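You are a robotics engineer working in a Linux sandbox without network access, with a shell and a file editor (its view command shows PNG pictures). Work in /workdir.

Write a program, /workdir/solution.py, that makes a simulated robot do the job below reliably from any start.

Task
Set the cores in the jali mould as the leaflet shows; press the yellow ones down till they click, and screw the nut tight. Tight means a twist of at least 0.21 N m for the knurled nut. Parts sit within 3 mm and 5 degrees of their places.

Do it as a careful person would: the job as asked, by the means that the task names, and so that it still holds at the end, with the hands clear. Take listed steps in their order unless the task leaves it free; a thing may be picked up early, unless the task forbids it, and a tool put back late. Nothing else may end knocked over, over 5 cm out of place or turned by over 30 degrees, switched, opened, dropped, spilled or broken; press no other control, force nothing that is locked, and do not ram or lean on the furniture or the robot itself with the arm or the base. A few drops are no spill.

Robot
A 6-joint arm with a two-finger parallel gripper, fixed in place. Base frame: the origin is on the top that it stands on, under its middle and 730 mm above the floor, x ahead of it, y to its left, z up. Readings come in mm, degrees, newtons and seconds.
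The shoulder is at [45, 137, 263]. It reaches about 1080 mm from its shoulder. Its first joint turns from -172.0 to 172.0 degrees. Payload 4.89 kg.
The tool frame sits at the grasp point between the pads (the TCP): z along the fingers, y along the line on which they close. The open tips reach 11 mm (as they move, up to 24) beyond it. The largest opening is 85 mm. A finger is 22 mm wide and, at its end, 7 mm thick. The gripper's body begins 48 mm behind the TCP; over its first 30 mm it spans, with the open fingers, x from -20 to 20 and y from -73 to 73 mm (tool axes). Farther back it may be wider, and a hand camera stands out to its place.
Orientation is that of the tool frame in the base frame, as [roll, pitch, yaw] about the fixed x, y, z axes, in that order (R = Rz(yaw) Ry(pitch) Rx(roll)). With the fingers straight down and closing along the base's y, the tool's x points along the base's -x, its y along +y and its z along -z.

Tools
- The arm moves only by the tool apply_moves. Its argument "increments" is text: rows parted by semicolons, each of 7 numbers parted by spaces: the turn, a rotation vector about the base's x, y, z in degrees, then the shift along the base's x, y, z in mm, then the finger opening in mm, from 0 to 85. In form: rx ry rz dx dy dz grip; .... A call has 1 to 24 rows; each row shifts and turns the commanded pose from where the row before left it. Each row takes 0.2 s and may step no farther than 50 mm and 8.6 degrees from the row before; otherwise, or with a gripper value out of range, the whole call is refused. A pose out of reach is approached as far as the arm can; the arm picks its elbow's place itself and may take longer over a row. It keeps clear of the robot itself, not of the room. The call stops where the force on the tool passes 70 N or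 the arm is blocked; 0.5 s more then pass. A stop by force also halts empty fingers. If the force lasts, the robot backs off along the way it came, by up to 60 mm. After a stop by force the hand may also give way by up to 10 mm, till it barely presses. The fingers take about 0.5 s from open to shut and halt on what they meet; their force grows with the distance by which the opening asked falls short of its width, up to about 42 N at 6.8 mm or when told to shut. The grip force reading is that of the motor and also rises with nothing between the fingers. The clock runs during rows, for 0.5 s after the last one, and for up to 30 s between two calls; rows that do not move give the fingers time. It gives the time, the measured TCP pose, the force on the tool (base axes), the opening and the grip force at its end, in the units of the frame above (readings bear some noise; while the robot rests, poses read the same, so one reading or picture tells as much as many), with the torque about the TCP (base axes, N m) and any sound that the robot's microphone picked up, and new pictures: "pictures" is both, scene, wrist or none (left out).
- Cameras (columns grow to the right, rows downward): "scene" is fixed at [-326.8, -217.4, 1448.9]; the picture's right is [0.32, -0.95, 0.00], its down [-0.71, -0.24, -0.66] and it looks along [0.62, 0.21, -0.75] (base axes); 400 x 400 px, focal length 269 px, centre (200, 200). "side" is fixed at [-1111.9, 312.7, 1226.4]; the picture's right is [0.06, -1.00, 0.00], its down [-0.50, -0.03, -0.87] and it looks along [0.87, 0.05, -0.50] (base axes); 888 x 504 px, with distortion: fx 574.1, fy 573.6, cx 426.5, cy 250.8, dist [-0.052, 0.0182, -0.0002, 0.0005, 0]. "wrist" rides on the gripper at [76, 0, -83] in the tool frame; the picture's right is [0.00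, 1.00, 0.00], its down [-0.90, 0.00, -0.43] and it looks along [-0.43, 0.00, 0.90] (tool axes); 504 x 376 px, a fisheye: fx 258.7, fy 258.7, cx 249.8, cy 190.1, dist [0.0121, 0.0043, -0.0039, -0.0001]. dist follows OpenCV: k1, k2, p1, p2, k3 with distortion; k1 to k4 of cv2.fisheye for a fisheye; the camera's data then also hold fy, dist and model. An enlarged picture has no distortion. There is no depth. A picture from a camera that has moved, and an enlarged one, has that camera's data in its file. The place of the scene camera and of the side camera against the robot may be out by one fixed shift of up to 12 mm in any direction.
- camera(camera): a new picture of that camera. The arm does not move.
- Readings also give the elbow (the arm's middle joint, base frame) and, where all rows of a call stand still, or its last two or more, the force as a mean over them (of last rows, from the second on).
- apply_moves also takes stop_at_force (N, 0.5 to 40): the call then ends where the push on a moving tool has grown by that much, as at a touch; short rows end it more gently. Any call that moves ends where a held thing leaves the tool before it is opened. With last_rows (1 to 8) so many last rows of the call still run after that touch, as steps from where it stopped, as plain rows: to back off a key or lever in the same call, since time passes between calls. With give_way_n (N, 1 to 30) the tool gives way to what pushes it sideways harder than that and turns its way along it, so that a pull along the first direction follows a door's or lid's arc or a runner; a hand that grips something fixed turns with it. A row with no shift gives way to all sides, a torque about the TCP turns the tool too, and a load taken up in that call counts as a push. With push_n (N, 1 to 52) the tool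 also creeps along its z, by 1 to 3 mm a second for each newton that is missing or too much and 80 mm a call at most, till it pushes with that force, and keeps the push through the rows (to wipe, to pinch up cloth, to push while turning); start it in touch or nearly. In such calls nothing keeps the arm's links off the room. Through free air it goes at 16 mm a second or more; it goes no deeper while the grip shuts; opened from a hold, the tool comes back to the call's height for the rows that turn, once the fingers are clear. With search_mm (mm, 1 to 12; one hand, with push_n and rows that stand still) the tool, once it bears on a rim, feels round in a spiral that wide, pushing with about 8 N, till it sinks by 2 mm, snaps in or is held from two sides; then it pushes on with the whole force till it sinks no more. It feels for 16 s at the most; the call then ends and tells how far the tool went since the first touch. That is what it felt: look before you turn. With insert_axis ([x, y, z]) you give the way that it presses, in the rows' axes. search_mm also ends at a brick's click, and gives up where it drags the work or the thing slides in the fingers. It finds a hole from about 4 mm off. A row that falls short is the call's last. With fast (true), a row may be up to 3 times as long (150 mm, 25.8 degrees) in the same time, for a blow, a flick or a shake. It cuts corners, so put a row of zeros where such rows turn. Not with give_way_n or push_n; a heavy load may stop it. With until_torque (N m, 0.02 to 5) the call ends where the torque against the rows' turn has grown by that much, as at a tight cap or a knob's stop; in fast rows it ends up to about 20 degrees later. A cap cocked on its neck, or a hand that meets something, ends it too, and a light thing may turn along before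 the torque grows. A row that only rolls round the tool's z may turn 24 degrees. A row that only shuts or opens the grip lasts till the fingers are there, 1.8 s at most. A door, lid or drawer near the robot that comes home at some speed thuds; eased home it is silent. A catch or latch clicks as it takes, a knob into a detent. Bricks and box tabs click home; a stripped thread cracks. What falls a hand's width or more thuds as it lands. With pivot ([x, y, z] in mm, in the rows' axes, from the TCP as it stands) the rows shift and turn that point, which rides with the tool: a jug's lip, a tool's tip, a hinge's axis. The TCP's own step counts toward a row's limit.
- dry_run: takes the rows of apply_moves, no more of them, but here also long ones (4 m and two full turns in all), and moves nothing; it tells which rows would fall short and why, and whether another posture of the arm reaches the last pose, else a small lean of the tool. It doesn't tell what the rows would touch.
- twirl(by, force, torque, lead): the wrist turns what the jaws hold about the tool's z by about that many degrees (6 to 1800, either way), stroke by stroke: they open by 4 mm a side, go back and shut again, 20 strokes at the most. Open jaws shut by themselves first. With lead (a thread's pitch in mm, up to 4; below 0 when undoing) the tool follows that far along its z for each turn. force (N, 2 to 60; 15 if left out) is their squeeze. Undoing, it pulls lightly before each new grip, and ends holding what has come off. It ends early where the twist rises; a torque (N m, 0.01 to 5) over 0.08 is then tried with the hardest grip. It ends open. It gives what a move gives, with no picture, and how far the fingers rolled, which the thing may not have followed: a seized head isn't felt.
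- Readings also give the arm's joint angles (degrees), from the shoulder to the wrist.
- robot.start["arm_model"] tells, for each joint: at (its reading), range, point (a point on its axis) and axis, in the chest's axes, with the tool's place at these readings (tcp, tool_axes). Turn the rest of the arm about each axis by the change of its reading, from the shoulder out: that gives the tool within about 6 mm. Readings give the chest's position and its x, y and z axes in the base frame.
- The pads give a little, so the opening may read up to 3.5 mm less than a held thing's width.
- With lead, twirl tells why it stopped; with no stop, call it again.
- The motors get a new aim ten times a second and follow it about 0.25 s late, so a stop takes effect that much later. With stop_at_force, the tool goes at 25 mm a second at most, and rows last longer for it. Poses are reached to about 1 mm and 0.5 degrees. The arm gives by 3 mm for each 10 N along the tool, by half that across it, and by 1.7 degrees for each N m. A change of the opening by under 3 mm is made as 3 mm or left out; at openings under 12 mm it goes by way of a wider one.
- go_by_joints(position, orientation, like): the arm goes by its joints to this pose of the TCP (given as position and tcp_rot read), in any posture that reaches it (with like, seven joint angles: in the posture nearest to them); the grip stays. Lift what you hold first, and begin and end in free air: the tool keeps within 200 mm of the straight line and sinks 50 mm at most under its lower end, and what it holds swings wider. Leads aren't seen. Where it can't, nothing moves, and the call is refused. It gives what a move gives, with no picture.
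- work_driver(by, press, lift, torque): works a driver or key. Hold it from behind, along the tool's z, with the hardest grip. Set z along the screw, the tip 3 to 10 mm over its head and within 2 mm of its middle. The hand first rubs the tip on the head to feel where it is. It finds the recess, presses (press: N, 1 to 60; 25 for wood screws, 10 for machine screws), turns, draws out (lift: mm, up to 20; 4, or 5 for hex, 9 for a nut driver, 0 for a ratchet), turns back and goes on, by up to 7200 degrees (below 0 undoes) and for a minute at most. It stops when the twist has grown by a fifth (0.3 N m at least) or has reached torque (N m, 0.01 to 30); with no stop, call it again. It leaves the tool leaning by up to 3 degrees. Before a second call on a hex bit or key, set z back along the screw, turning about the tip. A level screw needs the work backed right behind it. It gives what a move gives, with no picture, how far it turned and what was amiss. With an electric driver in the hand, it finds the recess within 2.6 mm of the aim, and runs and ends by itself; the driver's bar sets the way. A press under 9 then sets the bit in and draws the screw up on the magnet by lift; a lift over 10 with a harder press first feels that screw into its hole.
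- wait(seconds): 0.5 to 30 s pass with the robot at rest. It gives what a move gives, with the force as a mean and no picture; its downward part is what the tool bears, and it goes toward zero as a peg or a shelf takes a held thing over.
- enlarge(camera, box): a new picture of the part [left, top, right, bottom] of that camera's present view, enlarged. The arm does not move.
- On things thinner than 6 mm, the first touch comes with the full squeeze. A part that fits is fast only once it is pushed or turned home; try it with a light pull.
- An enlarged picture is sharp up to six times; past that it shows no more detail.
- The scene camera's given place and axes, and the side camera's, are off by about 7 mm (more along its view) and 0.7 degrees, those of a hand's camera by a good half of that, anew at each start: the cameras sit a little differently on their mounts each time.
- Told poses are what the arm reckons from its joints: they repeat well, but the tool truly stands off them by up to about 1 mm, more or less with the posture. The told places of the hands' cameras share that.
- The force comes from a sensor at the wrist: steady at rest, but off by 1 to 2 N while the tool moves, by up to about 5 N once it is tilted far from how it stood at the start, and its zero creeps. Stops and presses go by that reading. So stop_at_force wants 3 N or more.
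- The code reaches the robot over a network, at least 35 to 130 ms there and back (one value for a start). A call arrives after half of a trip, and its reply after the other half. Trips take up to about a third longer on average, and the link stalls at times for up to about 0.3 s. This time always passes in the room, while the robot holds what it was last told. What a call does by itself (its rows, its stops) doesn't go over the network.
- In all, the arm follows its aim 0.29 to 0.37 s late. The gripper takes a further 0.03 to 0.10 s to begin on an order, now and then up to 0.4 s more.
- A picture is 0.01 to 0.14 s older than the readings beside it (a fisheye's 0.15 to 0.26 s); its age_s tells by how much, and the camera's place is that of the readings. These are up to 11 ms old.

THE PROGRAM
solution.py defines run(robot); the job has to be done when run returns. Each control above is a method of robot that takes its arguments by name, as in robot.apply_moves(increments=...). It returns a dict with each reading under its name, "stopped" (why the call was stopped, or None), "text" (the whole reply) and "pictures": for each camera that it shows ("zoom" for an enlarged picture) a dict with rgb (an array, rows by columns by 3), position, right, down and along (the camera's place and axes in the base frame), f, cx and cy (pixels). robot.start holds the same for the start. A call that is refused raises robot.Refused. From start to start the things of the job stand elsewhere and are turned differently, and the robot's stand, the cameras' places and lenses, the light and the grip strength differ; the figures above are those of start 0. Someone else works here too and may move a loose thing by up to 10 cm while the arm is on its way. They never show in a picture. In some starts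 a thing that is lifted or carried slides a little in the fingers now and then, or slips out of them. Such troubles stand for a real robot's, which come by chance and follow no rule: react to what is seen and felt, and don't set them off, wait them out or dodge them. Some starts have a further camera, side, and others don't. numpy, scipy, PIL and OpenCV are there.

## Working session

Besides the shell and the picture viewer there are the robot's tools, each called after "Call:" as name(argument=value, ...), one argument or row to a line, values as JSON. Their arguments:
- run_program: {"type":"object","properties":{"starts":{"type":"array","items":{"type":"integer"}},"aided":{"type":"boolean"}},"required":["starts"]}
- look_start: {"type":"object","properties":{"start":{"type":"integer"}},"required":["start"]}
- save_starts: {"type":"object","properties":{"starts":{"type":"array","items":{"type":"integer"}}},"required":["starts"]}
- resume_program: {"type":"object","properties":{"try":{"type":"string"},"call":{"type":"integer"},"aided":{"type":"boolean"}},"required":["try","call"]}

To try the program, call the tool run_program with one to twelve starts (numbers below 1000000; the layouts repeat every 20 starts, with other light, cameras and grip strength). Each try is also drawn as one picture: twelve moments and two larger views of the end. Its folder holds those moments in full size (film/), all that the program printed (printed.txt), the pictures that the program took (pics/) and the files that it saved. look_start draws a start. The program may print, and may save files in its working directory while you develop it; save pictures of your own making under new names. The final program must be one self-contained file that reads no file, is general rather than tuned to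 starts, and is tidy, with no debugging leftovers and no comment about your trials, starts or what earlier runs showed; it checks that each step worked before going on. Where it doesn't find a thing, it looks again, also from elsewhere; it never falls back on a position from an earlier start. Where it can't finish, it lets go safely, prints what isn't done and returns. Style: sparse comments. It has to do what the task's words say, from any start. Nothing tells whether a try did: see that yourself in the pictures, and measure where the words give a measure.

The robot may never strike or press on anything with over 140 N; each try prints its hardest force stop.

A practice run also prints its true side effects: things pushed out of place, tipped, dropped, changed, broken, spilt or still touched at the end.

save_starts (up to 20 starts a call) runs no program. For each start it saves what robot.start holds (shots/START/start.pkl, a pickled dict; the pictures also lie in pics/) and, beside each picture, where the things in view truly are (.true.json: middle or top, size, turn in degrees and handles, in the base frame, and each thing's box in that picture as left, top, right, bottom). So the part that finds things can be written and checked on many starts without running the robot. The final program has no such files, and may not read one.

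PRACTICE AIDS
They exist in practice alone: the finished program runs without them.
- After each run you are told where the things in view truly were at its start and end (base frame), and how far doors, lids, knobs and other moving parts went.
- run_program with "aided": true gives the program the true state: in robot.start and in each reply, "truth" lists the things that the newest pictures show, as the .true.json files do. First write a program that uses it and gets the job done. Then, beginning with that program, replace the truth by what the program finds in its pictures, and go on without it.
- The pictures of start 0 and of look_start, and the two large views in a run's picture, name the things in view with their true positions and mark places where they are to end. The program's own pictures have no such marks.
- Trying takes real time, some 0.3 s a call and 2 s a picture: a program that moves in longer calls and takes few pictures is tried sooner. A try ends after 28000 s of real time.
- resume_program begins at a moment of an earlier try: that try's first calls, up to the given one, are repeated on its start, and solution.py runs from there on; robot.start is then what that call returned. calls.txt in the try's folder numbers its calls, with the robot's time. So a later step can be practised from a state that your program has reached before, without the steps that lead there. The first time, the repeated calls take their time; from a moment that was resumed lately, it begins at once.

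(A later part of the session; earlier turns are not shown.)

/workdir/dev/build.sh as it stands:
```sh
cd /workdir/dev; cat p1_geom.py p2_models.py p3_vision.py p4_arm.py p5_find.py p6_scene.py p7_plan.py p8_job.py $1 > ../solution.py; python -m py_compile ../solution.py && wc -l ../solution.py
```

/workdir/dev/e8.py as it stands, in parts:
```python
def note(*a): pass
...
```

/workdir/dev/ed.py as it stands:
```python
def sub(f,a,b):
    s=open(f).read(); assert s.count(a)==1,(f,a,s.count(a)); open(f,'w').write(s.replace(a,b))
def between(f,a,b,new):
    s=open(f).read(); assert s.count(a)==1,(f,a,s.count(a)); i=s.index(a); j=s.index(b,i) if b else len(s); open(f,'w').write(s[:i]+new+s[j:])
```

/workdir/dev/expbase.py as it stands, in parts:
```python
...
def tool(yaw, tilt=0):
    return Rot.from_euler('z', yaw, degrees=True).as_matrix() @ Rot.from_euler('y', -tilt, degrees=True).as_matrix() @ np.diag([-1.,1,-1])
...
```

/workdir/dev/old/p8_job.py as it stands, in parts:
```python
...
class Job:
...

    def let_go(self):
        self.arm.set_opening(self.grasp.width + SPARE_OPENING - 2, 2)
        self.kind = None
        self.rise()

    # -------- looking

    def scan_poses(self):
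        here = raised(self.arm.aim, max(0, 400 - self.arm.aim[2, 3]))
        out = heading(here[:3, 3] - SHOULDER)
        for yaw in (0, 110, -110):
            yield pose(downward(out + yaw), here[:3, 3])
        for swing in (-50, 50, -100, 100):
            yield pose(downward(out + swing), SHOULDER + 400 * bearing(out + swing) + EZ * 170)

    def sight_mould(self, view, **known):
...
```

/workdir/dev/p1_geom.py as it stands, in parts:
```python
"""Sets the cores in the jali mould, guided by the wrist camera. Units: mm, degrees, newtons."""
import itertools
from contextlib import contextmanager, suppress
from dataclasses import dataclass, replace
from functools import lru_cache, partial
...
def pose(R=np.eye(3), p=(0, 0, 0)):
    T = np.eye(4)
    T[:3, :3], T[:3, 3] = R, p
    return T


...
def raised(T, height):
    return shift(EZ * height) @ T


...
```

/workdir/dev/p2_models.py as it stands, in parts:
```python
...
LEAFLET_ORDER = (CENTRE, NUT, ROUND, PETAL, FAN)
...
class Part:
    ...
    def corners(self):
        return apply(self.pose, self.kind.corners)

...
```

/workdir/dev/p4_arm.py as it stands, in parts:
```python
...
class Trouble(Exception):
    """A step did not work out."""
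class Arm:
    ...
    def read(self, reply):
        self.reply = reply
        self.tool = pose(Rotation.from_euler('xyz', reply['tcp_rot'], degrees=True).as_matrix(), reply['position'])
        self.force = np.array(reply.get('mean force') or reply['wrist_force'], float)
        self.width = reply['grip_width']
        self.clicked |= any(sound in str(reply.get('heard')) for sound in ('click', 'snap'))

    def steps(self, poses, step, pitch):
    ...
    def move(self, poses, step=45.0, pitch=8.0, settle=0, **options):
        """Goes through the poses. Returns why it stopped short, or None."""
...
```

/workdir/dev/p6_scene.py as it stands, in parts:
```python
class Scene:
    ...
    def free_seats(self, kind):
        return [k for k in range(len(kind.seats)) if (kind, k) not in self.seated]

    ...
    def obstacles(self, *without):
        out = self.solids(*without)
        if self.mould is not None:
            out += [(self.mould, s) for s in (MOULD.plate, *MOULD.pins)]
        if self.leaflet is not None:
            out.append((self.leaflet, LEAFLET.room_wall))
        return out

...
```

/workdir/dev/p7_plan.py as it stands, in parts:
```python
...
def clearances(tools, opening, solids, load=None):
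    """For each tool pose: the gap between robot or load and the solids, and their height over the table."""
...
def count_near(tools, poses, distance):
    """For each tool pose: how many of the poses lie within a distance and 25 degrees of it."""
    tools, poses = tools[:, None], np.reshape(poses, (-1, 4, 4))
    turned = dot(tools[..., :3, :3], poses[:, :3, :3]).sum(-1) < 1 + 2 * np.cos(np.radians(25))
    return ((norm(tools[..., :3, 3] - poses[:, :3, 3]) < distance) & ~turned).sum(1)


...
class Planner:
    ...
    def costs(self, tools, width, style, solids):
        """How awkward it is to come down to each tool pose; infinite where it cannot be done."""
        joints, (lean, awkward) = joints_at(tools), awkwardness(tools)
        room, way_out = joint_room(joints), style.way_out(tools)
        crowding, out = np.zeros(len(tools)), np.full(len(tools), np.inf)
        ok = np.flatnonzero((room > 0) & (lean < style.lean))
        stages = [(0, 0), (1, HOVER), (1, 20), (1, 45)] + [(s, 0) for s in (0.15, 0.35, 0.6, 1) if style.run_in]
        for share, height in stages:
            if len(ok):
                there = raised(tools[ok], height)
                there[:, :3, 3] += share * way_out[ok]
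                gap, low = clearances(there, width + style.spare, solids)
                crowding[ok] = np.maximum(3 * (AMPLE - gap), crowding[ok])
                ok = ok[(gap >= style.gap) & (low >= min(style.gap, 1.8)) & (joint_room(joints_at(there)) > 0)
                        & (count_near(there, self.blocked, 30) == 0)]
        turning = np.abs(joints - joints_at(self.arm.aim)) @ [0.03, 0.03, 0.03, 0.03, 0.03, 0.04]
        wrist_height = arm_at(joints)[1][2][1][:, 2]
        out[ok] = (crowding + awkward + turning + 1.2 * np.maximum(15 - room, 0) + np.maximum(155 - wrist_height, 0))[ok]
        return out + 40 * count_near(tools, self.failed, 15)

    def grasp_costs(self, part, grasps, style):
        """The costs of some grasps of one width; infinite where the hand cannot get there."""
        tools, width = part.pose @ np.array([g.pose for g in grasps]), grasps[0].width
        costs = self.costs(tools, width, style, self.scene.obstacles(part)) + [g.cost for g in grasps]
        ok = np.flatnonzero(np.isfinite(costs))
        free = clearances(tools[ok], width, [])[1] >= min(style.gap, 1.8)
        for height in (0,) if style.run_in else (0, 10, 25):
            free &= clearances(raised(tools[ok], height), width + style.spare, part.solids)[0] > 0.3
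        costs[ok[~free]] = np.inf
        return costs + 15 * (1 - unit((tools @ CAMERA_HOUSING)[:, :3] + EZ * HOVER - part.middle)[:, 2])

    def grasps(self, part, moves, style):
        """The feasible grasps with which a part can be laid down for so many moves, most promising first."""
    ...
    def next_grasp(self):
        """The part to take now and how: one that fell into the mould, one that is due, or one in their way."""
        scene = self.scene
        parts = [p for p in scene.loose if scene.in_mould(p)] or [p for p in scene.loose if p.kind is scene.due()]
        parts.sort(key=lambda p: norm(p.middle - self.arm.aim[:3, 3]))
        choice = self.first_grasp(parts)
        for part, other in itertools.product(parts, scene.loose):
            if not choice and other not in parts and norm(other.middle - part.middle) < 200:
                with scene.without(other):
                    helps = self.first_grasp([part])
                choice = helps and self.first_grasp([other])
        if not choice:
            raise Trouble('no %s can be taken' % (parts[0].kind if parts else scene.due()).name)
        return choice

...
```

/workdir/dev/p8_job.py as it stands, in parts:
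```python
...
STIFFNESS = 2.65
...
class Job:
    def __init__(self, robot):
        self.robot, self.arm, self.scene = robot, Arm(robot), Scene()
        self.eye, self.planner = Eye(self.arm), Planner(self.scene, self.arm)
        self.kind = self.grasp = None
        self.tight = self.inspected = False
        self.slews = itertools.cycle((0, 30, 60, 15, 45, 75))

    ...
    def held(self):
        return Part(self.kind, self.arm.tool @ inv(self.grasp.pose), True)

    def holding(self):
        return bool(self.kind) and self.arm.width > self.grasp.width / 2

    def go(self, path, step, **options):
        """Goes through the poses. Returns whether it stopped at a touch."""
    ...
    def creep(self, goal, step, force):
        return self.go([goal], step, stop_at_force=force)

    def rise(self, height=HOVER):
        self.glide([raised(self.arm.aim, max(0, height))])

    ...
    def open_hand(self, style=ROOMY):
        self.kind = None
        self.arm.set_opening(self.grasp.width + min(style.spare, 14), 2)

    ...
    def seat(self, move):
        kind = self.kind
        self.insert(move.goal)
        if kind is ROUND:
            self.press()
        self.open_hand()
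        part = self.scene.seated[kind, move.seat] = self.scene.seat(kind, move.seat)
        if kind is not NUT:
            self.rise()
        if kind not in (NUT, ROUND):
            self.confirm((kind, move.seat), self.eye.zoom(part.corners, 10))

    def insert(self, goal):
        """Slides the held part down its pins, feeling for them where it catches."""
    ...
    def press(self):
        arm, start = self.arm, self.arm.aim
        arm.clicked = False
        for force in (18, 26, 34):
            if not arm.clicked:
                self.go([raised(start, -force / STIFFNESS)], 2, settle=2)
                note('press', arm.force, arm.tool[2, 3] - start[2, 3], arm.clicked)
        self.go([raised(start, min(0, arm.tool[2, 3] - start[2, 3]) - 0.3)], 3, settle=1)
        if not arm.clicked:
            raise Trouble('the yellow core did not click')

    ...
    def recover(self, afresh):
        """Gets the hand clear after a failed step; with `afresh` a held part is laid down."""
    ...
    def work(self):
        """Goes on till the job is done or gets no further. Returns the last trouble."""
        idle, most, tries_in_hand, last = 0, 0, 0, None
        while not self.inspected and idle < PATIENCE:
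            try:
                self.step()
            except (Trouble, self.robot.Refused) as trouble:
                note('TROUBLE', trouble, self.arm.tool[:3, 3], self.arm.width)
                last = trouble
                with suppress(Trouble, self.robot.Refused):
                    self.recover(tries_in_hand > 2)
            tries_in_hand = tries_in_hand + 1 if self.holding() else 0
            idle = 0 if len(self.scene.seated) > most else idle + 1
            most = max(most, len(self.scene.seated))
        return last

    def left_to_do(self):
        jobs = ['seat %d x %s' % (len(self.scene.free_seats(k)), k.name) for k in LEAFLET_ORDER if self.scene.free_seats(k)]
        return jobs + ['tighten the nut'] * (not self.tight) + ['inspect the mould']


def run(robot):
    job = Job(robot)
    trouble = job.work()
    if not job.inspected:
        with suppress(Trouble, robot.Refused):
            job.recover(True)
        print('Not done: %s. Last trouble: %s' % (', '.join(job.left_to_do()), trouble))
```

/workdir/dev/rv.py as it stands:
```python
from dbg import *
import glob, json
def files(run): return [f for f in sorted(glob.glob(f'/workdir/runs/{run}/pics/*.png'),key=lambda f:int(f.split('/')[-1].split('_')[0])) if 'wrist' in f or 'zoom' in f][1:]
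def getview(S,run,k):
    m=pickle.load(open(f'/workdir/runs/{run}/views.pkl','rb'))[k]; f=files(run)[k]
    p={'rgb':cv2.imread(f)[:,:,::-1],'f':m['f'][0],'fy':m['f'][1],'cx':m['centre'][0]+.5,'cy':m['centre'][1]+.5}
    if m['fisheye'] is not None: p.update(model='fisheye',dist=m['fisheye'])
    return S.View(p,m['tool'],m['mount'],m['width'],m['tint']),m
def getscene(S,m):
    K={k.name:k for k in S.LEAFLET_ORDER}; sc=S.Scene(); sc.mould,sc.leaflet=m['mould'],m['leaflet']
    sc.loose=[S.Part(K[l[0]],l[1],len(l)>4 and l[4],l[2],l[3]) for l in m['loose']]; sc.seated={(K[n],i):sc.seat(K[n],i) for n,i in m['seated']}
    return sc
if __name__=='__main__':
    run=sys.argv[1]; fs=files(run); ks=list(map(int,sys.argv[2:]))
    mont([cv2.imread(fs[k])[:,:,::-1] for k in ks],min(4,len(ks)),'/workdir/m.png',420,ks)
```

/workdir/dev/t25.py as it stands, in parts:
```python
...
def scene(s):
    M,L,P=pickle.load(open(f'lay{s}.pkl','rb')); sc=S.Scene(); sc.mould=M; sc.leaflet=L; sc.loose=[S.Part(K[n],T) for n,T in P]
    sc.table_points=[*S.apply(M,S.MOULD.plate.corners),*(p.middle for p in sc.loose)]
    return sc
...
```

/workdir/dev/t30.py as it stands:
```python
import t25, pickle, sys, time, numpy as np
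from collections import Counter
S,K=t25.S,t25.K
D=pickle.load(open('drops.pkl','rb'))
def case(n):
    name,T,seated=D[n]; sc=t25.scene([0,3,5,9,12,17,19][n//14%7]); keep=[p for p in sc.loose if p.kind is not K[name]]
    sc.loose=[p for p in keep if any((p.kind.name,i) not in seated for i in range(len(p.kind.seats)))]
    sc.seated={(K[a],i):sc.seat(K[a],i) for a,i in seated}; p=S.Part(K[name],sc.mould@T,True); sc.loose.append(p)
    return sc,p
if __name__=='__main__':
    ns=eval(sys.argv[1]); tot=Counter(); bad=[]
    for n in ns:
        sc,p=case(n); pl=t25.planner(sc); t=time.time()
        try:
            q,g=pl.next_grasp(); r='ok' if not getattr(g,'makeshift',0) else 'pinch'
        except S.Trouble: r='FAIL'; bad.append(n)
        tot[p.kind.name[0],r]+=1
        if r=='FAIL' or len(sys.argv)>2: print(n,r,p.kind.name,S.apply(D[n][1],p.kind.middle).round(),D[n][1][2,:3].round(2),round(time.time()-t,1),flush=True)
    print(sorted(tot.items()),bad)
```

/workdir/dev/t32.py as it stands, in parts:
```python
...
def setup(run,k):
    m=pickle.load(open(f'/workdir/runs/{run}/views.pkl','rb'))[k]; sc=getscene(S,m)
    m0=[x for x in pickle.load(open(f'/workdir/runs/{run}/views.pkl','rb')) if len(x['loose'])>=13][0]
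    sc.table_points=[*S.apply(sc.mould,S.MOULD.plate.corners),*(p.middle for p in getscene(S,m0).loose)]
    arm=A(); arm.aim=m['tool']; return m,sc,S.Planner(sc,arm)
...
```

```bash
cd /workdir/runs; for s in 35 39 40 41 42 43 44; do echo == $s; grep "TROUBLE\|blocked" 023_start$s/notes.txt | cut -c1-140; done; echo == 38; grep -v "  REPLY" 023_start38/notes.txt | awk '/INJECTED fan/{f=1} f' | head -50 | cut -c1-220
```

```text
== 35
 328.8 v43 TROUBLE the yellow core slipped out [ 552.4 -339.   141.3] 0.00
 410.1 v59 TROUBLE the yellow core slipped out [ 706.6 -208.   164.4] 0.00
 586.5 v95 TROUBLE the yellow core has moved [ 781.2 -560.8   31.3] 37.60
 687.8 v114 TROUBLE the petal core slipped out [ 563.3 -275.8  140.2] 0.00
 767.8 v131 TROUBLE the petal core slipped out [ 563.6 -402.2  140.9] 0.00
 907.0 v162 TROUBLE the petal core slipped out [ 437.5 -404.3  140.7] 0.00
1072.8 v198 TROUBLE the fan core slipped out [ 437.5 -128.5  136.7] 0.00
1155.0 v221 TROUBLE the fan core slipped out [ 182.7 -342.   112.5] 0.00
== 39
  85.0 v22 TROUBLE the centre core slipped out [ 448.2 -325.6  117.6] 0.00
 486.5 v72 TROUBLE the yellow core slipped out [ 552.7 -291.6  140. ] 0.00
 873.8 v145 TROUBLE the petal core slipped out [ 564.2 -228.3  139.7] 0.00
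 980.8 v170 TROUBLE the petal core slipped out [ 768.9 -467.8  137.2] 0.00
1003.6 v175 TROUBLE the petal core slipped out [ 564.3 -355.   140.1] 0.00
1079.2 v192 TROUBLE the petal core slipped out [ 727.9 -376.8  129.8] 0.00
1157.4 v213 TROUBLE the fan core slipped out [ 261.9 -414.5  143.5] 0.00
1205.4 v226 TROUBLE the fan core slipped out [ 521.6 -126.   149.5] 0.00
== 40
  56.8 v15 TROUBLE the centre core has moved [ 269.6 -232.2   36.1] 61.20
 475.9 v66 TROUBLE the yellow core slipped out [ 499.5 -286.3  139.7] 0.00
 568.9 v82 TROUBLE the yellow core did not click [ 447.7 -339.7   68. ] 14.10
 741.6 v115 TROUBLE the petal core slipped out [ 564.1 -403.8  139.7] 0.00
 890.0 v143 TROUBLE the petal core slipped out [ 563.4 -403.4  139.8] 0.00
 976.6 v160 TROUBLE the petal core slipped out [ 437.1 -404.3  150.1] 0.00
== 41
  61.4 v16 TROUBLE the centre core slipped out [ 549.3 -339.8  121.6] 0.00
 185.9 v41 TROUBLE the knurled nut slipped out [ 261.8 -302.3   67.6] 0.00
 512.0 v76 TROUBLE the yellow core slipped out [ 602.3 -339.   140.6] 0.00
 678.7 v106 TROUBLE the yellow core slipped out [ 654.3 -361.2  141.7] 0.00
 695.9 v111 TROUBLE the yellow core slipped out [ 732.4 -315.9  130.5] 0.00
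 885.7 v150 TROUBLE the petal core slipped out [ 613.9 -402.9  141.3] 0.00
1057.6 v191 TROUBLE the fan core slipped out [ 556.1 -414.9  139.8] 0.00
== 42
 102.3 v26 TROUBLE the knurled nut slipped out [ 550.2 -340.7  115.2] 0.00
 143.1 v34 TROUBLE the fingers did not close on the knurled nut [ 499.3 -378.6   34.6] 42.80
 580.6 v86 TROUBLE the yellow core slipped out [ 497.2 -340.3  141. ] 0.00
 995.3 v167 TROUBLE the petal core slipped out [ 613.3 -404.7  140.1] 0.00
1293.0 v234 TROUBLE the fan core slipped out [ 550.7 -246.7  149.9] 0.00
== 43
  60.6 v16 TROUBLE the centre core slipped out [ 468.  -364.8  152.8] 0.00
 567.4 v92 TROUBLE the yellow core slipped out [ 499.5 -393.9  140. ] 0.00
 726.7 v122 TROUBLE the yellow core slipped out [ 446.7 -340.9  139.6] 0.00
 996.0 v190 TROUBLE the fan core slipped out [ 380.8 -428.8  140.6] 0.00
== 44
  61.9 v16 TROUBLE the centre core slipped out [ 463.2 -300.7  120.9] 0.00
 150.0 v35 TROUBLE the knurled nut slipped out [ 500.6 -290.1  116.6] 0.00
 587.7 v93 TROUBLE the yellow core slipped out [ 446.7 -288.9  139.5] 0.00
 764.5 v128 TROUBLE the petal core slipped out [ 563.9 -352.4  140.7] 0.00
 919.6 v166 TROUBLE the petal core has moved [ 872.1 -433.5   68.9] 27.90
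== 38
 890.0 v170 INJECTED fan core
 890.9 v170 TROUBLE the fan core slipped out [ 405.4 -289.8  140.8] 0.00
 915.4 v175 study [ 403.01 -312.16   30.  ] 95 4
 915.4 v175 studied []
 949.8 v179 study [ 405.4 -289.8   30. ] 150 4
 949.8 v179 studied [('fan core', array([ 400.2, -313.2,   40.4]), array([0.95, 0.03, 0.31]), 0.9)]
 959.0 v181 there 0.98 (1.00 0.86) 0.40
 959.0 v181 examined fan core [ 400.21 -313.23   40.4 ] ([ 400.21 -313.23   40.4 ] 0.90) 40 16 False
 964.2 v182 there 1.00 (0.98 0.81) 0.67
 970.2 v182 gripped 46.00 40 [-3.55  0.06 -0.41] [-11.34   1.11   2.32]
 971.9 v182 TROUBLE the fingers did not close on the fan core [ 387.5 -332.4   59.7] 54.40
 982.8 v184 there 1.00 (1.00 0.92) 2.33
 982.8 v184 examined fan core [ 400.21 -313.23   40.4 ] ([ 400.21 -313.23   40.4 ] 0.90) 40 16 False
 988.1 v185 there 0.97 (1.00 0.92) 2.07
 994.1 v185 gripped 46.00 40 [-3.71 -0.55 -0.44] [-11.81  -1.71   1.73]
 995.7 v185 TROUBLE the fingers did not close on the fan core [ 387.4 -337.7   60.2] 54.40
1001.0 v187 there 1.00 (1.00 0.91) 2.17
1001.0 v187 examined fan core [ 400.21 -313.23   40.4 ] ([ 400.21 -313.23   40.4 ] 0.90) 40 16 False
1006.2 v188 there 0.99 (1.00 0.91) 2.09
1012.2 v188 gripped 45.60 40 [-3.61 -0.15  0.16] [-11.23   0.27   2.44]
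1013.8 v188 TROUBLE the fingers did not close on the fan core [ 387.5 -337.3   60.8] 54.00
1024.5 v190 there 0.99 (1.00 0.86) 2.59
1024.5 v190 examined fan core [ 400.21 -313.23   40.4 ] ([ 400.21 -313.23   40.4 ] 0.90) 40 16 False
1029.8 v191 there 1.00 (0.98 0.80) 3.34
1030.9 v191 TROUBLE the fan core has moved [ 391.3 -332.5   60.3] 53.60
1036.2 v193 there 1.00 (1.00 0.86) 2.76
1036.2 v193 examined fan core [ 400.21 -313.23   40.4 ] ([ 400.21 -313.23   40.4 ] 0.90) 40 16 False
1041.7 v194 there 1.00 (0.98 0.81) 3.21
1042.8 v194 TROUBLE the fan core has moved [ 391.2 -332.3   60.5] 53.60
1053.6 v196 there 1.00 (1.00 0.90) 2.04
1053.6 v196 examined fan core [ 400.21 -313.23   40.4 ] ([ 400.21 -313.23   40.4 ] 0.90) 40 16 False
1058.9 v197 there 0.98 (1.00 0.91) 2.23
1064.9 v197 gripped 46.00 40 [-3.71 -0.35 -0.44] [-8.95 -2.6   0.78]
1066.5 v197 TROUBLE the fingers did not close on the fan core [ 387.4 -337.5   60.1] 54.40
1071.8 v199 there 1.00 (1.00 0.89) 1.99
1071.8 v199 examined fan core [ 400.21 -313.23   40.4 ] ([ 400.21 -313.23   40.4 ] 0.90) 40 16 False
1077.2 v200 there 1.00 (1.00 0.90) 1.86
1083.2 v200 gripped 46.00 40 [-3.41 -0.25  0.06] [-9.14 -3.    1.39]
1084.9 v200 TROUBLE the fingers did not close on the fan core [ 387.7 -337.3   60.6] 54.40
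1095.3 v202 there 1.00 (1.00 0.86) 2.99
1095.3 v202 examined fan core [ 400.21 -313.23   40.4 ] ([ 400.21 -313.23   40.4 ] 0.90) 40 16 False
1100.7 v203 there 1.00 (0.98 0.81) 3.48
1101.9 v203 TROUBLE the fan core has moved [ 391.2 -332.6   60.3] 53.60
1107.2 v205 there 1.00 (1.00 0.86) 2.73
1107.2 v205 examined fan core [ 400.21 -313.23   40.4 ] ([ 400.21 -313.23   40.4 ] 0.90) 40 16 False
1112.4 v206 there 0.99 (0.98 0.81) 3.30
1113.6 v206 TROUBLE the fan core has moved [ 391.3 -332.3   60.2] 53.60
1124.2 v208 there 1.00 (1.00 0.90) 2.11
1124.2 v208 examined fan core [ 400.21 -313.23   40.4 ] ([ 400.21 -313.23   40.4 ] 0.90) 40 16 False
1129.5 v209 there 1.00 (1.00 0.90) 2.05
```

```bash
cd /workdir/dev && python rv.py 023_start38 171 172 173 174 180 181 183 184; grep -v "  REPLY" ../runs/023_start38/notes.txt | grep "examined\|TROUBLE\|studied" | tail -32 | cut -c1-170
```

```text
1192.4 v220 examined fan core [ 399.68 -314.78   40.6 ] ([ 399.68 -314.78   40.6 ] 0.88) 40 16 False
1205.2 v221 TROUBLE the fingers did not close on the fan core [ 388.7 -328.8   58.5] 54.40
1210.8 v223 examined fan core [ 399.68 -314.78   40.6 ] ([ 399.68 -314.78   40.6 ] 0.88) 40 16 False
1223.7 v224 TROUBLE the fingers did not close on the fan core [ 388.3 -329.1   59.1] 54.40
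1229.4 v226 examined fan core [ 399.68 -314.78   40.6 ] ([ 399.68 -314.78   40.6 ] 0.88) 40 16 False
1242.8 v227 TROUBLE the fingers did not close on the fan core [ 388.8 -329.    59.8] 54.00
1248.3 v229 examined fan core [ 399.68 -314.78   40.6 ] ([ 399.68 -314.78   40.6 ] 0.88) 40 16 False
1261.2 v230 TROUBLE the fingers did not close on the fan core [ 388.7 -328.8   59. ] 54.40
1266.7 v232 examined fan core [ 399.68 -314.78   40.6 ] ([ 399.68 -314.78   40.6 ] 0.88) 40 16 False
1279.6 v233 TROUBLE the fingers did not close on the fan core [ 388.7 -329.2   59.2] 54.40
1290.6 v235 examined fan core [ 399.68 -314.78   40.6 ] ([ 399.68 -314.78   40.6 ] 0.88) 40 16 False
1303.7 v236 TROUBLE the fingers did not close on the fan core [ 388.5 -333.3   61.3] 54.80
1314.6 v238 examined fan core [ 399.68 -314.78   40.6 ] ([ 399.68 -314.78   40.6 ] 0.88) 40 16 False
1327.5 v239 TROUBLE the fingers did not close on the fan core [ 388.8 -329.    58.8] 54.40
1333.8 v241 examined fan core [ 399.68 -314.78   40.6 ] ([ 399.68 -314.78   40.6 ] 0.88) 40 16 False
1340.3 v242 TROUBLE the fan core has moved [ 391.  -338.1   61.3] 53.60
1351.1 v244 examined fan core [ 399.68 -314.78   40.6 ] ([ 399.68 -314.78   40.6 ] 0.88) 40 16 False
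1364.2 v245 TROUBLE the fingers did not close on the fan core [ 388.8 -332.9   60.6] 54.80
1396.0 v251 studied [('fan core', array([ 400.1, -313.1,   39.8]), array([0.97, 0.01, 0.25]), 0.9)]
1396.0 v251 examined fan core [ 399.68 -314.78   40.6 ] None 40 16 False
1406.2 v253 examined fan core [ 400.06 -313.14   39.83] ([ 400.06 -313.14   39.83] 0.90) 40 16 False
1419.2 v254 TROUBLE the fingers did not close on the fan core [ 389.6 -338.3   60.6] 54.40
1430.1 v256 examined fan core [ 400.06 -313.14   39.83] ([ 400.06 -313.14   39.83] 0.90) 40 16 False
1443.3 v257 TROUBLE the fingers did not close on the fan core [ 389.9 -333.    59.3] 54.80
1448.8 v259 examined fan core [ 400.06 -313.14   39.83] ([ 400.06 -313.14   39.83] 0.90) 40 16 False
1461.8 v260 TROUBLE the fingers did not close on the fan core [ 389.6 -333.4   58.8] 54.80
1472.8 v262 examined fan core [ 400.06 -313.14   39.83] ([ 400.06 -313.14   39.83] 0.90) 40 16 False
1485.8 v263 TROUBLE the fingers did not close on the fan core [ 389.6 -337.6   60.7] 54.40
1491.0 v265 examined fan core [ 400.06 -313.14   39.83] ([ 400.06 -313.14   39.83] 0.90) 40 16 False
1504.0 v266 TROUBLE the fingers did not close on the fan core [ 389.7 -337.9   60.6] 54.40
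1514.7 v268 examined fan core [ 400.06 -313.14   39.83] ([ 400.06 -313.14   39.83] 0.90) 40 16 False
1527.7 v269 TROUBLE the fingers did not close on the fan core [ 389.8 -333.1   59.1] 54.80
```

View /workdir/m.png

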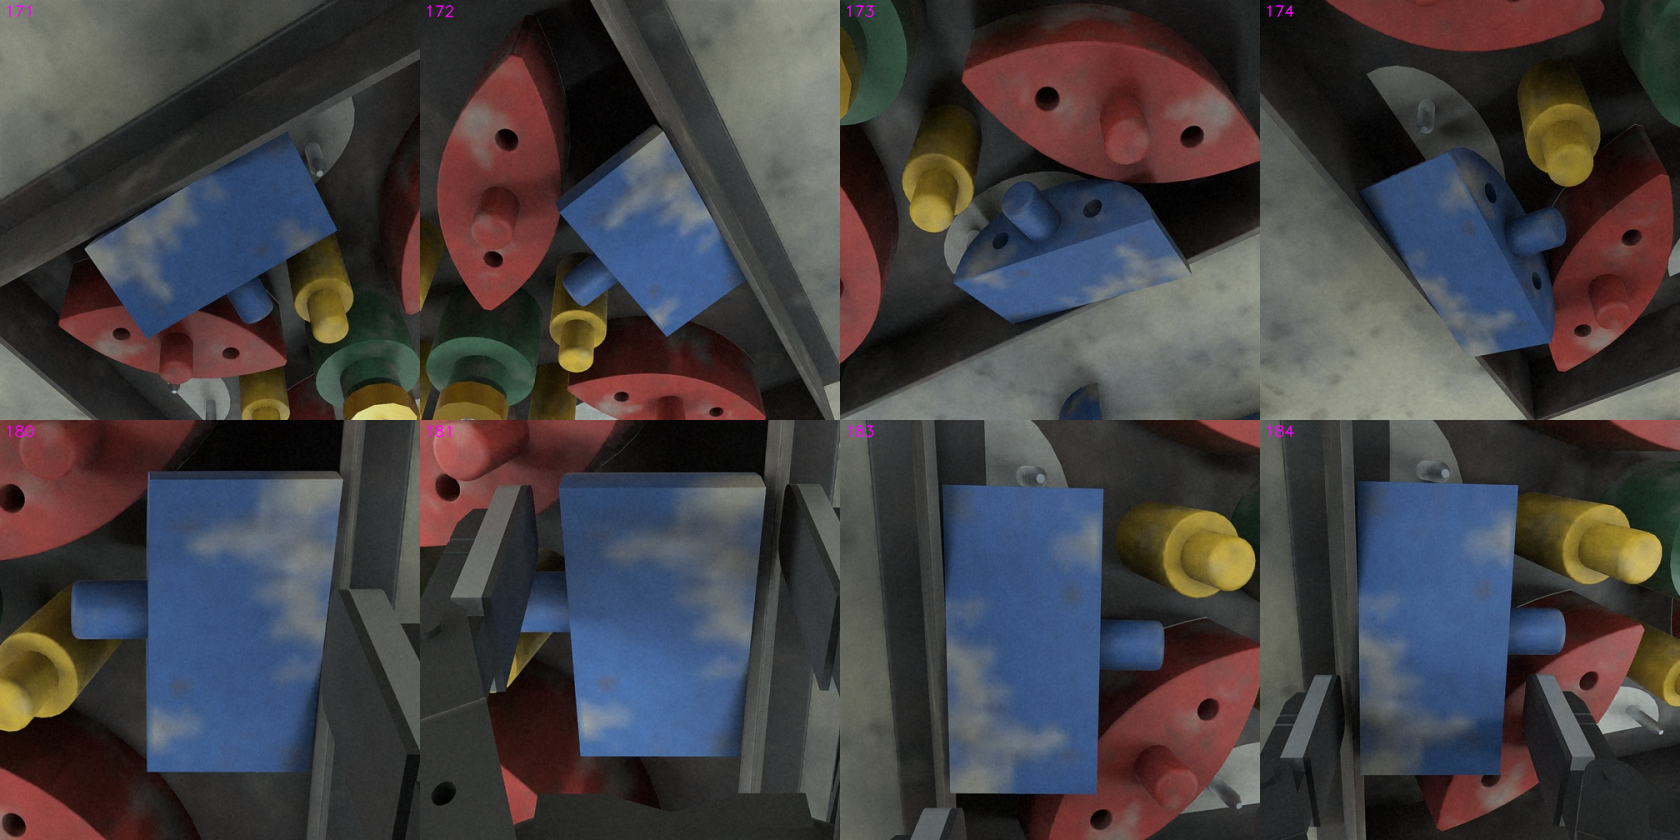

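```bash
cd /workdir/runs && grep -B9 -A14 "did not click" 023_start40/notes.txt | cut -c1-170; for s in 35 40 44; do echo == $s; grep -B3 -A6 "has moved" 023_start$s/notes.txt | cut -c1-170; done; grep -B4 -A8 "did not close" 023_start42/notes.txt | cut -c1-170
```

```text
 536.9 v80 grip yellow core 1.00 False [ 0.   -0.01  0.42] [ 0.17 -0.17 -0.  ]
 540.6 v81 grip yellow core 0.99 False [ 0.   -0.22  0.04] [-0.25  0.25  0.  ]
 540.6 v81 insert True 16.88 [ 0.34 -0.43] [0.66 0.1  0.3 ]
 540.6 v82 mouldcheck 0.95 1199.57 (0.70 0.02)
 560.8 v82   REPLY snap | stopped in row 4: the force on the tool changed by as much as was asked; the commanded pose now lies on the row's line, as far along as the tool
 562.0 v82 insert True -0.03 [0.15 0.34] [ 2.73 -1.14 -2.16]
 564.0 v82 press [ 0.28  1.02 15.18] 0.00 False
 565.6 v82 press [-1.22  2.94 23.07] 0.00 False
 567.1 v82 press [-1.19  3.42 25.97] -1.50 False
 568.9 v82 TROUBLE the yellow core did not click [ 447.7 -339.7   68. ] 14.10
 571.3 v82   REPLY pop | None | [ 447.3 -339.   156.9] 14.10
 573.0 v83 grip yellow core 0.99 True [-0.    0.12 -1.1 ] [ 0.91 -0.91 -0.  ]
 573.0 v84 mouldcheck 0.96 1448.22 (0.74 0.09)
 577.7 v85 grip yellow core 0.98 False [0.   0.03 0.08] [ 0.02 -0.02 -0.  ]
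 583.1 v85 insert True 1.11 [-0.09  0.25] [0.36 0.07 0.58]
 585.1 v85   REPLY snap | None | [ 448.6 -340.5   68.1] 14.10
 585.1 v85 press [-2.47  4.16 16.64] -1.40 True
 594.0 v87 examined yellow core [ 854.47 -337.28   12.  ] ([ 853.49 -338.32   12.  ] 0.98) 14 16 False
 599.7 v88 there 0.93 (1.00 1.00) 0.23
 601.3 v88 gripped 14.10 14 [ 0.03 -0.64 -0.43] [ 0.4   0.54 -1.35]
 601.3 v89 shut 0.88 [-0.6   0.48  0.  ] [-0.    0.55  0.  ]
 609.4 v90 grip yellow core 0.97 False [-0.    0.17  0.24] [ 0.3 -0.   0. ]
 617.7 v91 stood -0.43 [1.57 0.01 1.87]
 624.2 v93 examined yellow core [ 780.7  -279.76   23.2 ] ([ 780.8  -279.81   23.2 ] 0.93) 14 16 False
== 35
 570.4 v92 press [-3.36  3.58 15.89] -1.60 True
 579.8 v94 examined yellow core [ 785.69 -563.71   12.  ] ([ 785.76 -563.71   12.  ] 0.97) 24 16 False
 585.3 v95 there 0.00 (1.00 0.00) 3.39
 586.5 v95 TROUBLE the yellow core has moved [ 781.2 -560.8   31.3] 37.60
 598.6 v96 examined yellow core [ 785.76 -563.71   12.  ] None 24 16 False
 607.2 v99 examined yellow core [ 806.49 -506.04   12.  ] ([ 806.63 -505.8    12.  ] 0.99) 14 16 False
 612.7 v100 there 0.98 (1.00 0.99) 0.34
 614.1 v100 gripped 13.70 14 [-0.39  0.06 -0.43] [0.86 0.46 0.34]
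 614.1 v101 shut 0.99 [ 0.23 -0.58  0.  ] [-0.   -0.07 -0.  ]
 623.6 v102 grip yellow core 1.00 False [-0.   -0.01 -0.19] [ 0.73  0.   -0.  ]
== 40
  37.5 v12 mould [ 500.16 -339.85   -0.77] -0.06 0.98 7
  49.6 v14 examined centre core [ 267.99 -230.58   20.8 ] ([ 267.72 -230.53   20.8 ] 0.98) 48 16 False
  55.4 v15 there 0.00 (1.00 0.00) 4.53
  56.8 v15 TROUBLE the centre core has moved [ 269.6 -232.2   36.1] 61.20
  62.8 v16 examined centre core [ 267.72 -230.53   20.8 ] None 26 16 False
  65.8 v18 examined centre core [ 301.21 -137.79   20.8 ] ([ 300.99 -137.73   20.8 ] 0.97) 48 16 False
  71.6 v19 there 0.67 (1.00 0.91) 0.53
  73.8 v19 gripped 47.70 48 [ 0.63 -0.1   0.56] [-0.21 -0.03  2.9 ]
  73.8 v20 shut 0.81 [0.64 0.1  0.  ] [0. 0. 0.]
  79.5 v21 grip centre core 0.98 False [-0.    0.13 -0.07] [-0.05 -0.09  0.  ]
== 44
 908.6 v163 seated petal core 0.93 [ 0.45 -0.85 -1.47] 1.01
 912.6 v165 examined petal core [ 875.21 -434.34   23.2 ] ([ 875.48 -434.3    23.2 ] 0.92) 14 16 False
 918.2 v166 there 0.00 (0.97 0.00) 12.11
 919.6 v166 TROUBLE the petal core has moved [ 872.1 -433.5   68.9] 27.90
 925.8 v167 examined petal core [ 875.48 -434.3    23.2 ] None 14 16 False
 928.0 v169 examined petal core [ 817.27 -464.46   23.2 ] ([ 816.91 -464.37   23.2 ] 0.91) 14 16 False
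 933.6 v170 there 0.99 (0.81 0.93) 0.52
 935.1 v170 gripped 13.70 14 [ 0.09 -0.43  0.62] [ 0.25 -0.8   0.86]
 935.1 v171 shut 0.96 [-0.04 -0.21  0.  ] [0.  0.  0.1]
 942.6 v172 grip petal core 0.89 False [ 0.    0.23 -0.27] [-0.03  0.03  0.37]
 133.3 v33 there 0.96 (1.00 0.87) 1.59
 133.3 v33 examined knurled nut [ 508.35 -362.5    11.27] ([ 508.35 -362.5    11.27] 0.71) 29 16 False
 139.6 v34 there 0.92 (1.00 0.87) 1.43
 141.3 v34 gripped 0.00 29 [ 0.13 -4.11  4.74] [-1.75 -4.38  9.5 ]
 143.1 v34 TROUBLE the fingers did not close on the knurled nut [ 499.3 -378.6   34.6] 42.80
 148.8 v36 there 0.03 (1.00 0.51) 3.03
 172.9 v40 study [ 508.35 -362.5    30.  ] 95 4
 172.9 v40 studied [('knurled nut', array([ 515.6, -355.4,   11. ]), array([-0., -0., -1.]), 0.8)]
 172.9 v40 examined knurled nut [ 508.35 -362.5    11.27] None 29 16 False
 190.1 v42 examined knurled nut [ 515.62 -355.42   10.98] ([ 515.62 -355.42   10.98] 0.80) 30 7 True
 195.6 v43 there 0.00 (0.00 0.00) 0.00
 197.1 v43 gripped 29.40 30 [ 0.38 -0.39  0.79] [-0.06 -0.34  0.04]
 197.1 v44 shut 0.80 [0. 0. 0.] [0. 0. 0.]
```

```bash
cd /workdir/dev && cat > /tmp/e.py <<'EOF'
from ed import *
f='p7_plan.py'
sub(f,'''        tools, width = part.pose @ np.array([g.pose for g in grasps]), grasps[0].width
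        costs = self.costs(tools, width, style, self.scene.obstacles(part)) + [g.cost for g in grasps]
        ok = np.flatnonzero(np.isfinite(costs))
        free = clearances(tools[ok], width, [])[1] >= min(style.gap, 1.8)
''','''        tools, width = part.pose @ np.array([g.pose for g in grasps]), grasps[0].width
        solids = self.scene.obstacles(part)
        costs = self.costs(tools, width, style, solids) + [g.cost for g in grasps]
        ok = np.flatnonzero(np.isfinite(costs))
        free = np.ones(len(ok), bool)
        for closing in (width, width + style.spare // 2):
            free &= np.min(clearances(tools[ok], closing, solids), 0) >= min(style.gap, 1.8)
''')
sub(f,'''        return out + 40 * count_near(tools, self.failed, 15)''','''        failures = count_near(tools, self.failed, 15)
        return np.where(failures < 2, out + 40 * failures, np.inf)''')
sub(f,'''        if not choice:
            raise Trouble('no %s can be taken\'''','''        if not choice:
            self.failed, self.blocked = [], []
            raise Trouble('no %s can be taken\'''')
f='p4_arm.py'
sub(f,'''        self.clicked |= any(sound in str(reply.get('heard')) for sound in ('click', 'snap'))
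''','''        for sound in re.findall('click|snap|pop', str(reply.get('heard'))):
            self.clicked = sound != 'pop'
''')
sub('p1_geom.py','import itertools\n','import itertools\nimport re\n')
f='p8_job.py'
sub(f,'''        kind = self.kind
        self.insert(move.goal)''','''        kind, self.arm.clicked = self.kind, False
        self.insert(move.goal)''')
sub(f,'''        arm.clicked = False
        for force in (18, 26, 34):
            if not arm.clicked:
                self.go([raised(start, -force / STIFFNESS)], 2, settle=2)
                note('press', arm.force, arm.tool[2, 3] - start[2, 3], arm.clicked)
''','''        for force in (18, 26, 34):
            self.go([raised(start, -force / STIFFNESS)], 2, settle=2)
            note('press', arm.force, arm.tool[2, 3] - start[2, 3], arm.clicked)
            if arm.clicked:
                break
''')
EOF
PYTHONPATH=. python /tmp/e.py && cat > t36.py <<'EOF'
from t32 import *
for run,k in (('023_start38',180),('023_start42',32)):
  m,sc,pl=setup(run,k)
  for _ in range(6):
    p,g=pl.next_grasp(); T=p.pose@g.pose; print(g.width,g.style,g.makeshift,T[:3,3],T[:3,2],T[:3,1]); pl.failed.append(T)
EOF
export OMP_NUM_THREADS=1; python t36.py; (timeout 550 python t30.py "range(0,280,2)" > /tmp/a.txt 2>&1 & timeout 550 python t30.py "range(1,280,2)" > /tmp/b.txt 2>&1; wait); cat /tmp/a.txt /tmp/b.txt
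```

```text
14 Style(spare=7, gap=0.3, lean=66, run_in=0.0) False [ 433.09 -313.09   70.55] [-0.21  0.04 -0.98] [-0.05  1.    0.05]
14 Style(spare=7, gap=0.3, lean=66, run_in=0.0) False [ 433.09 -313.09   70.55] [-0.21  0.04 -0.98] [ 0.05 -1.   -0.05]
14 Style(spare=7, gap=0.3, lean=66, run_in=0.0) False [ 433.09 -313.09   70.55] [-0.21  0.04 -0.98] [-0.05  1.    0.05]
14 Style(spare=7, gap=0.3, lean=66, run_in=0.0) False [ 433.09 -313.09   70.55] [-0.21  0.04 -0.98] [ 0.05 -1.   -0.05]
14 Style(spare=7, gap=0.3, lean=66, run_in=0.0) False [ 422.04 -308.15   69.15] [ 0.31 -0.19 -0.93] [ 0.03  0.98 -0.2 ]
14 Style(spare=7, gap=0.3, lean=66, run_in=0.0) False [ 422.04 -308.15   69.15] [ 0.31 -0.19 -0.93] [-0.03 -0.98  0.2 ]
29 Style(spare=7, gap=0.3, lean=66, run_in=0.0) False [ 499.37 -374.59   30.06] [ 0.42  0.57 -0.71] [ 0.81 -0.58  0.01]
29 Style(spare=7, gap=0.3, lean=66, run_in=0.0) False [ 506.65 -377.35   30.15] [ 0.08  0.7  -0.71] [ 0.99 -0.1   0.01]
29 Style(spare=7, gap=0.3, lean=66, run_in=0.0) False [ 501.41 -371.73   31.56] [ 0.3   0.4  -0.87] [-0.81  0.58 -0.01]
29 Style(spare=7, gap=0.3, lean=66, run_in=0.0) False [ 506.99 -373.85   31.63] [ 0.06  0.49 -0.87] [-0.99  0.1  -0.01]
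29 Style(spare=7, gap=0.3, lean=66, run_in=0.0) False [ 499.37 -374.59   30.06] [ 0.42  0.57 -0.71] [ 0.81 -0.58  0.01]
29 Style(spare=7, gap=0.3, lean=66, run_in=0.0) False [ 506.65 -377.35   30.15] [ 0.08  0.7  -0.71] [ 0.99 -0.1   0.01]
[(('c', 'ok'), 20), (('f', 'ok'), 39), (('f', 'pinch'), 1), (('p', 'ok'), 33), (('p', 'pinch'), 7), (('y', 'ok'), 32), (('y', 'pinch'), 8)] []
[(('f', 'ok'), 39), (('f', 'pinch'), 1), (('k', 'ok'), 20), (('p', 'ok'), 37), (('p', 'pinch'), 3), (('y', 'ok'), 29), (('y', 'pinch'), 11)] []
```

```bash
cd /workdir/runs && cat 018*/notes.txt 02[123]*/notes.txt | grep "  REPLY" | sed 's/.*REPLY //' | cut -d'|' -f1 | sort | uniq -c; cat 018*/notes.txt 02[123]*/notes.txt | grep "  REPLY" | cut -d'|' -f2 | cut -c1-60 | sed 's/[0-9]\+/N/g' | sort | uniq -c; grep -h -A1 " tighten " 02[23]*/notes.txt | cut -c1-170; python -m pyflakes --version; python -m pycodestyle --version
```

```text
     93 None 
      3 pop 
    107 snap 
      1 thud 
    106  None 
     32  stopped in row N: it sank and bears again, or is held from 
      8  stopped in row N: the arm was blocked (forearm on somethin
      2  stopped in row N: the arm was blocked (forearm on something
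      3  stopped in row N: the force on the tool changed by as much 
      2  stopped in row N: the held thing left the tool; the comman
     24  stopped in row N: the held thing left the tool; the command
     27  the twist at the wrist rose to the torque asked for 
 307.0 v38 tighten [0.24 0.33 0.37 0.42 0.45] 28.40
 314.1 v40 examined yellow core [ 515.37 -693.35   12.  ] ([ 515.57 -693.44   12.  ] 0.98) 24 16 False
--
 558.4 v86 tighten [0.08 0.25 0.35 0.41 0.52] 28.10
 565.7 v88 examined yellow core [527.83 470.02  12.  ] ([527.85 470.21  12.  ] 0.96) 24 16 False
--
 276.1 v33 tighten [0.25 0.31 0.44 0.63] 27.90
 283.5 v35 examined yellow core [ 697.39 -285.18   12.  ] ([ 697.91 -285.06   12.  ] 0.98) 24 16 False
--
 399.6 v55 tighten [0.15 0.31 0.36 0.56 0.6 ] 27.90
 407.5 v57 examined yellow core [772.51 -77.31  12.  ] ([772.39 -76.59  12.  ] 0.87) 24 16 False
--
 349.8 v50 tighten [0.42 0.4  0.38 0.38] 28.40
 356.5 v52 examined yellow core [513.19  -6.    12.  ] ([513.05  -7.17  12.  ] 0.96) 24 16 False
--
 343.4 v48 tighten [0.19 0.35 0.36 0.48 0.56] 28.00
 350.8 v50 examined yellow core [ 758.43 -352.19   12.  ] ([ 758.35 -352.38   12.  ] 0.97) 24 16 False
--
 277.3 v33 tighten [0.26 0.36 0.47 0.5 ] 27.90
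 284.5 v35 examined yellow core [ 697.28 -285.26   12.  ] ([ 697.57 -285.11   12.  ] 0.99) 24 16 False
--
 366.5 v52 tighten [0.4  0.33 0.26 0.3  0.31 0.31 0.32 0.27 0.32 0.26 0.27 0.22 0.26 0.22 0.19] 30.00
 374.3 v54 examined yellow core [512.96  -6.15  12.  ] ([513.17  -7.3   12.  ] 0.94) 24 16 False
--
 435.8 v62 tighten [0.21 0.32 0.51 0.43] 28.00
 442.9 v64 examined yellow core [ 758.09 -352.36   12.  ] ([ 758.12 -352.66   12.  ] 0.96) 24 16 False
--
 345.9 v43 tighten [0.37 0.35 0.34 0.34 0.36 0.2  0.34 0.32 0.34 0.27 0.3  0.27 0.29 0.27 0.25] 29.70
 358.1 v45 examined yellow core [ 771.62 -267.92   12.  ] ([ 771.63 -267.64   12.  ] 0.95) 14 16 False
--
 393.1 v53 tighten [0.17 0.29 0.34 0.55 0.57] 28.10
 402.4 v55 examined yellow core [ 792.36 -307.42   12.  ] ([ 792.3 -307.2   12. ] 0.98) 24 16 False
--
 525.9 v76 tighten [0.23 0.24 0.45 0.49] 27.90
 532.7 v78 examined yellow core [602.   -70.09  12.  ] ([602.23 -69.98  12.  ] 0.96) 14 16 False
--
 394.4 v56 tighten [0.11 0.15 0.36 0.38 0.39 0.35] 27.90
 400.4 v58 examined yellow core [ 719.05 -334.37   12.  ] ([ 719.41 -334.4    12.  ] 0.98) 24 16 False
--
 375.9 v51 tighten [0.42 0.43 0.44 0.46] 28.30
 383.7 v53 examined yellow core [ 741.11 -160.95   12.  ] ([ 740.95 -161.32   12.  ] 0.95) 24 16 False
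python3.13: No module named pyflakes
python3.13: No module named pycodestyle
```

```bash
cd /workdir/dev && cat > /tmp/e.py <<'EOF'
from ed import *
f='p8_job.py'
sub(f,'''        self.kind = self.grasp = None
        self.tight''','''        self.mishaps = (Trouble, robot.Refused, ValueError, cv2.error)
        self.kind = self.grasp = None
        self.tight''')
sub(f,'''            except (Trouble, self.robot.Refused) as trouble:
                note('TROUBLE', trouble, self.arm.tool[:3, 3], self.arm.width)
                last = trouble
                with suppress(Trouble, self.robot.Refused):''','''            except self.mishaps as trouble:
                note('TROUBLE', repr(trouble), self.arm.tool[:3, 3], self.arm.width)
                last = trouble
                with suppress(*self.mishaps):''')
sub(f,'''    def left_to_do(self):
        jobs = ['seat %d x %s' % (len(self.scene.free_seats(k)), k.name) for k in LEAFLET_ORDER if self.scene.free_seats(k)]
        return jobs + ['tighten the nut'] * (not self.tight) + ['inspect the mould']
''','''    def let_go(self):
        """Lays a held part on a free place, or else on whatever is under it."""
        with suppress(*self.mishaps):
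            self.recover(True)
        with suppress(*self.mishaps):
            if self.holding():
                self.creep(raised(self.arm.aim, -self.held.corners[:, 2].min()), 5, 5)
                self.open_hand()
                self.rise()

    def left_to_do(self):
        free = {kind.name: len(self.scene.free_seats(kind)) for kind in LEAFLET_ORDER}
        seats = ['seat %d x %s' % (count, name) for name, count in free.items() if count]
        return seats + ['tighten the nut'] * (not self.tight) + ['inspect the mould']
''')
sub(f,'''        with suppress(Trouble, robot.Refused):
            job.recover(True)
''','''        job.let_go()
''')
EOF
PYTHONPATH=. python /tmp/e.py && cat > final.sh <<'EOF'
cd /workdir/dev; cat p1_geom.py p2_models.py p3_vision.py p4_arm.py p5_find.py p6_scene.py p7_plan.py p8_job.py | grep -v '^ *note(' > ${1:-../solution.py}; python -m py_compile ${1:-../solution.py} && wc -l ${1:-../solution.py}
EOF
cat > lint.py <<'EOF'
import ast,sys,re
src=open(sys.argv[1]).read(); t=ast.parse(src)
for i,l in enumerate(src.split('\n'),1):
    if len(l)>120: print('long',i,len(l),l.strip())
names=[n.id for n in ast.walk(t) if isinstance(n,ast.Name) and isinstance(n.ctx,ast.Load)]+[n.attr for n in ast.walk(t) if isinstance(n,ast.Attribute) and isinstance(n.ctx,ast.Load)]
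for n in ast.walk(t):
    if isinstance(n,(ast.FunctionDef,ast.ClassDef)) and n.name not in names and not n.name.startswith('__'): print('unused def',n.name)
    if isinstance(n,ast.Attribute) and isinstance(n.ctx,ast.Store) and n.attr not in names: print('unused attr',n.attr)
    if isinstance(n,(ast.Import,ast.ImportFrom)):
        for a in n.names:
            if (a.asname or a.name) not in names: print('unused import',a.name)
    if isinstance(n,ast.FunctionDef):
        loads={x.id for x in ast.walk(n) if isinstance(x,ast.Name) and isinstance(x.ctx,ast.Load)}
        st={x.id for x in ast.walk(n) if isinstance(x,ast.Name) and isinstance(x.ctx,ast.Store)}|{a.arg for a in n.args.args}
        for v in st-loads-{'_','self'}: print('unused local',n.name,v)
for n in t.body:
    if isinstance(n,ast.Assign):
        for x in ast.walk(n):
            if isinstance(x,ast.Name) and isinstance(x.ctx,ast.Store) and x.id not in names: print('unused global',x.id)
EOF
sh final.sh /tmp/final.py; python lint.py /tmp/final.py
```

```text
2018 /tmp/final.py
long 279 126 NUT = Kind('knurled nut', (0.20, -0.72), [Prism(ring(15, 24)[1::2], [(5, 1), (16, 1)]), Prism(ring(9, 24), [(0, 1), (5, 1)])],
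long 567 125 found = offsets[steepest] + spacing * np.clip((after - before) / np.maximum(4 * top - 2 * (before + after), 1e-9), -1, 1)
long 583 122 reaches = [r for r in (reach, reach, reach * 0.7, reach * 0.5, reach * 0.3, reach * 0.2) if r > finest] + [finest] * 3
long 872 121 return [np.r_[chart.corner + centres[k] * chart.step, 0] for k in np.argsort(-areas) if k and 200 < areas[k] < 30000]
long 1076 121 if colouring(views, part, covers)[0] > 0.6 and (again.quality < 0.65 or apart(again.pose, part.pose)[0] > 2):
long 1092 123 found.append(fit_part(views, guess, 18 if guess.astray else min(6, 10 * views[0].pixel(guess.middle)), covers))
long 1161 124 return [Grasp(pose(aligning(EY, axis) @ turn(EY * a) @ turn(EZ * flip), place) @ shift(EZ * (depth - tip_reach(width))),
long 1292 121 out[ok] = (crowding + awkward + turning + 1.2 * np.maximum(15 - room, 0) + np.maximum(155 - wrist_height, 0))[ok]
long 1319 133 out += [(cost + laying[k], replace(group[k], cost=cost, style=style)) for k, cost in zip(ok, costs) if cost < np.inf]
long 1357 124 return next((m for m in options if moves == 1 or self.pick(Part(part.kind, m.goal), moves - 1, ROOMY, 2)), None)
long 1900 121 gap = view.eye[2] + (seen.middle - view.eye)[2] * dot(nut.middle - view.eye, ray) / dot(ray, ray) - nut.middle[2]
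unused def run
unused local edges eye
```

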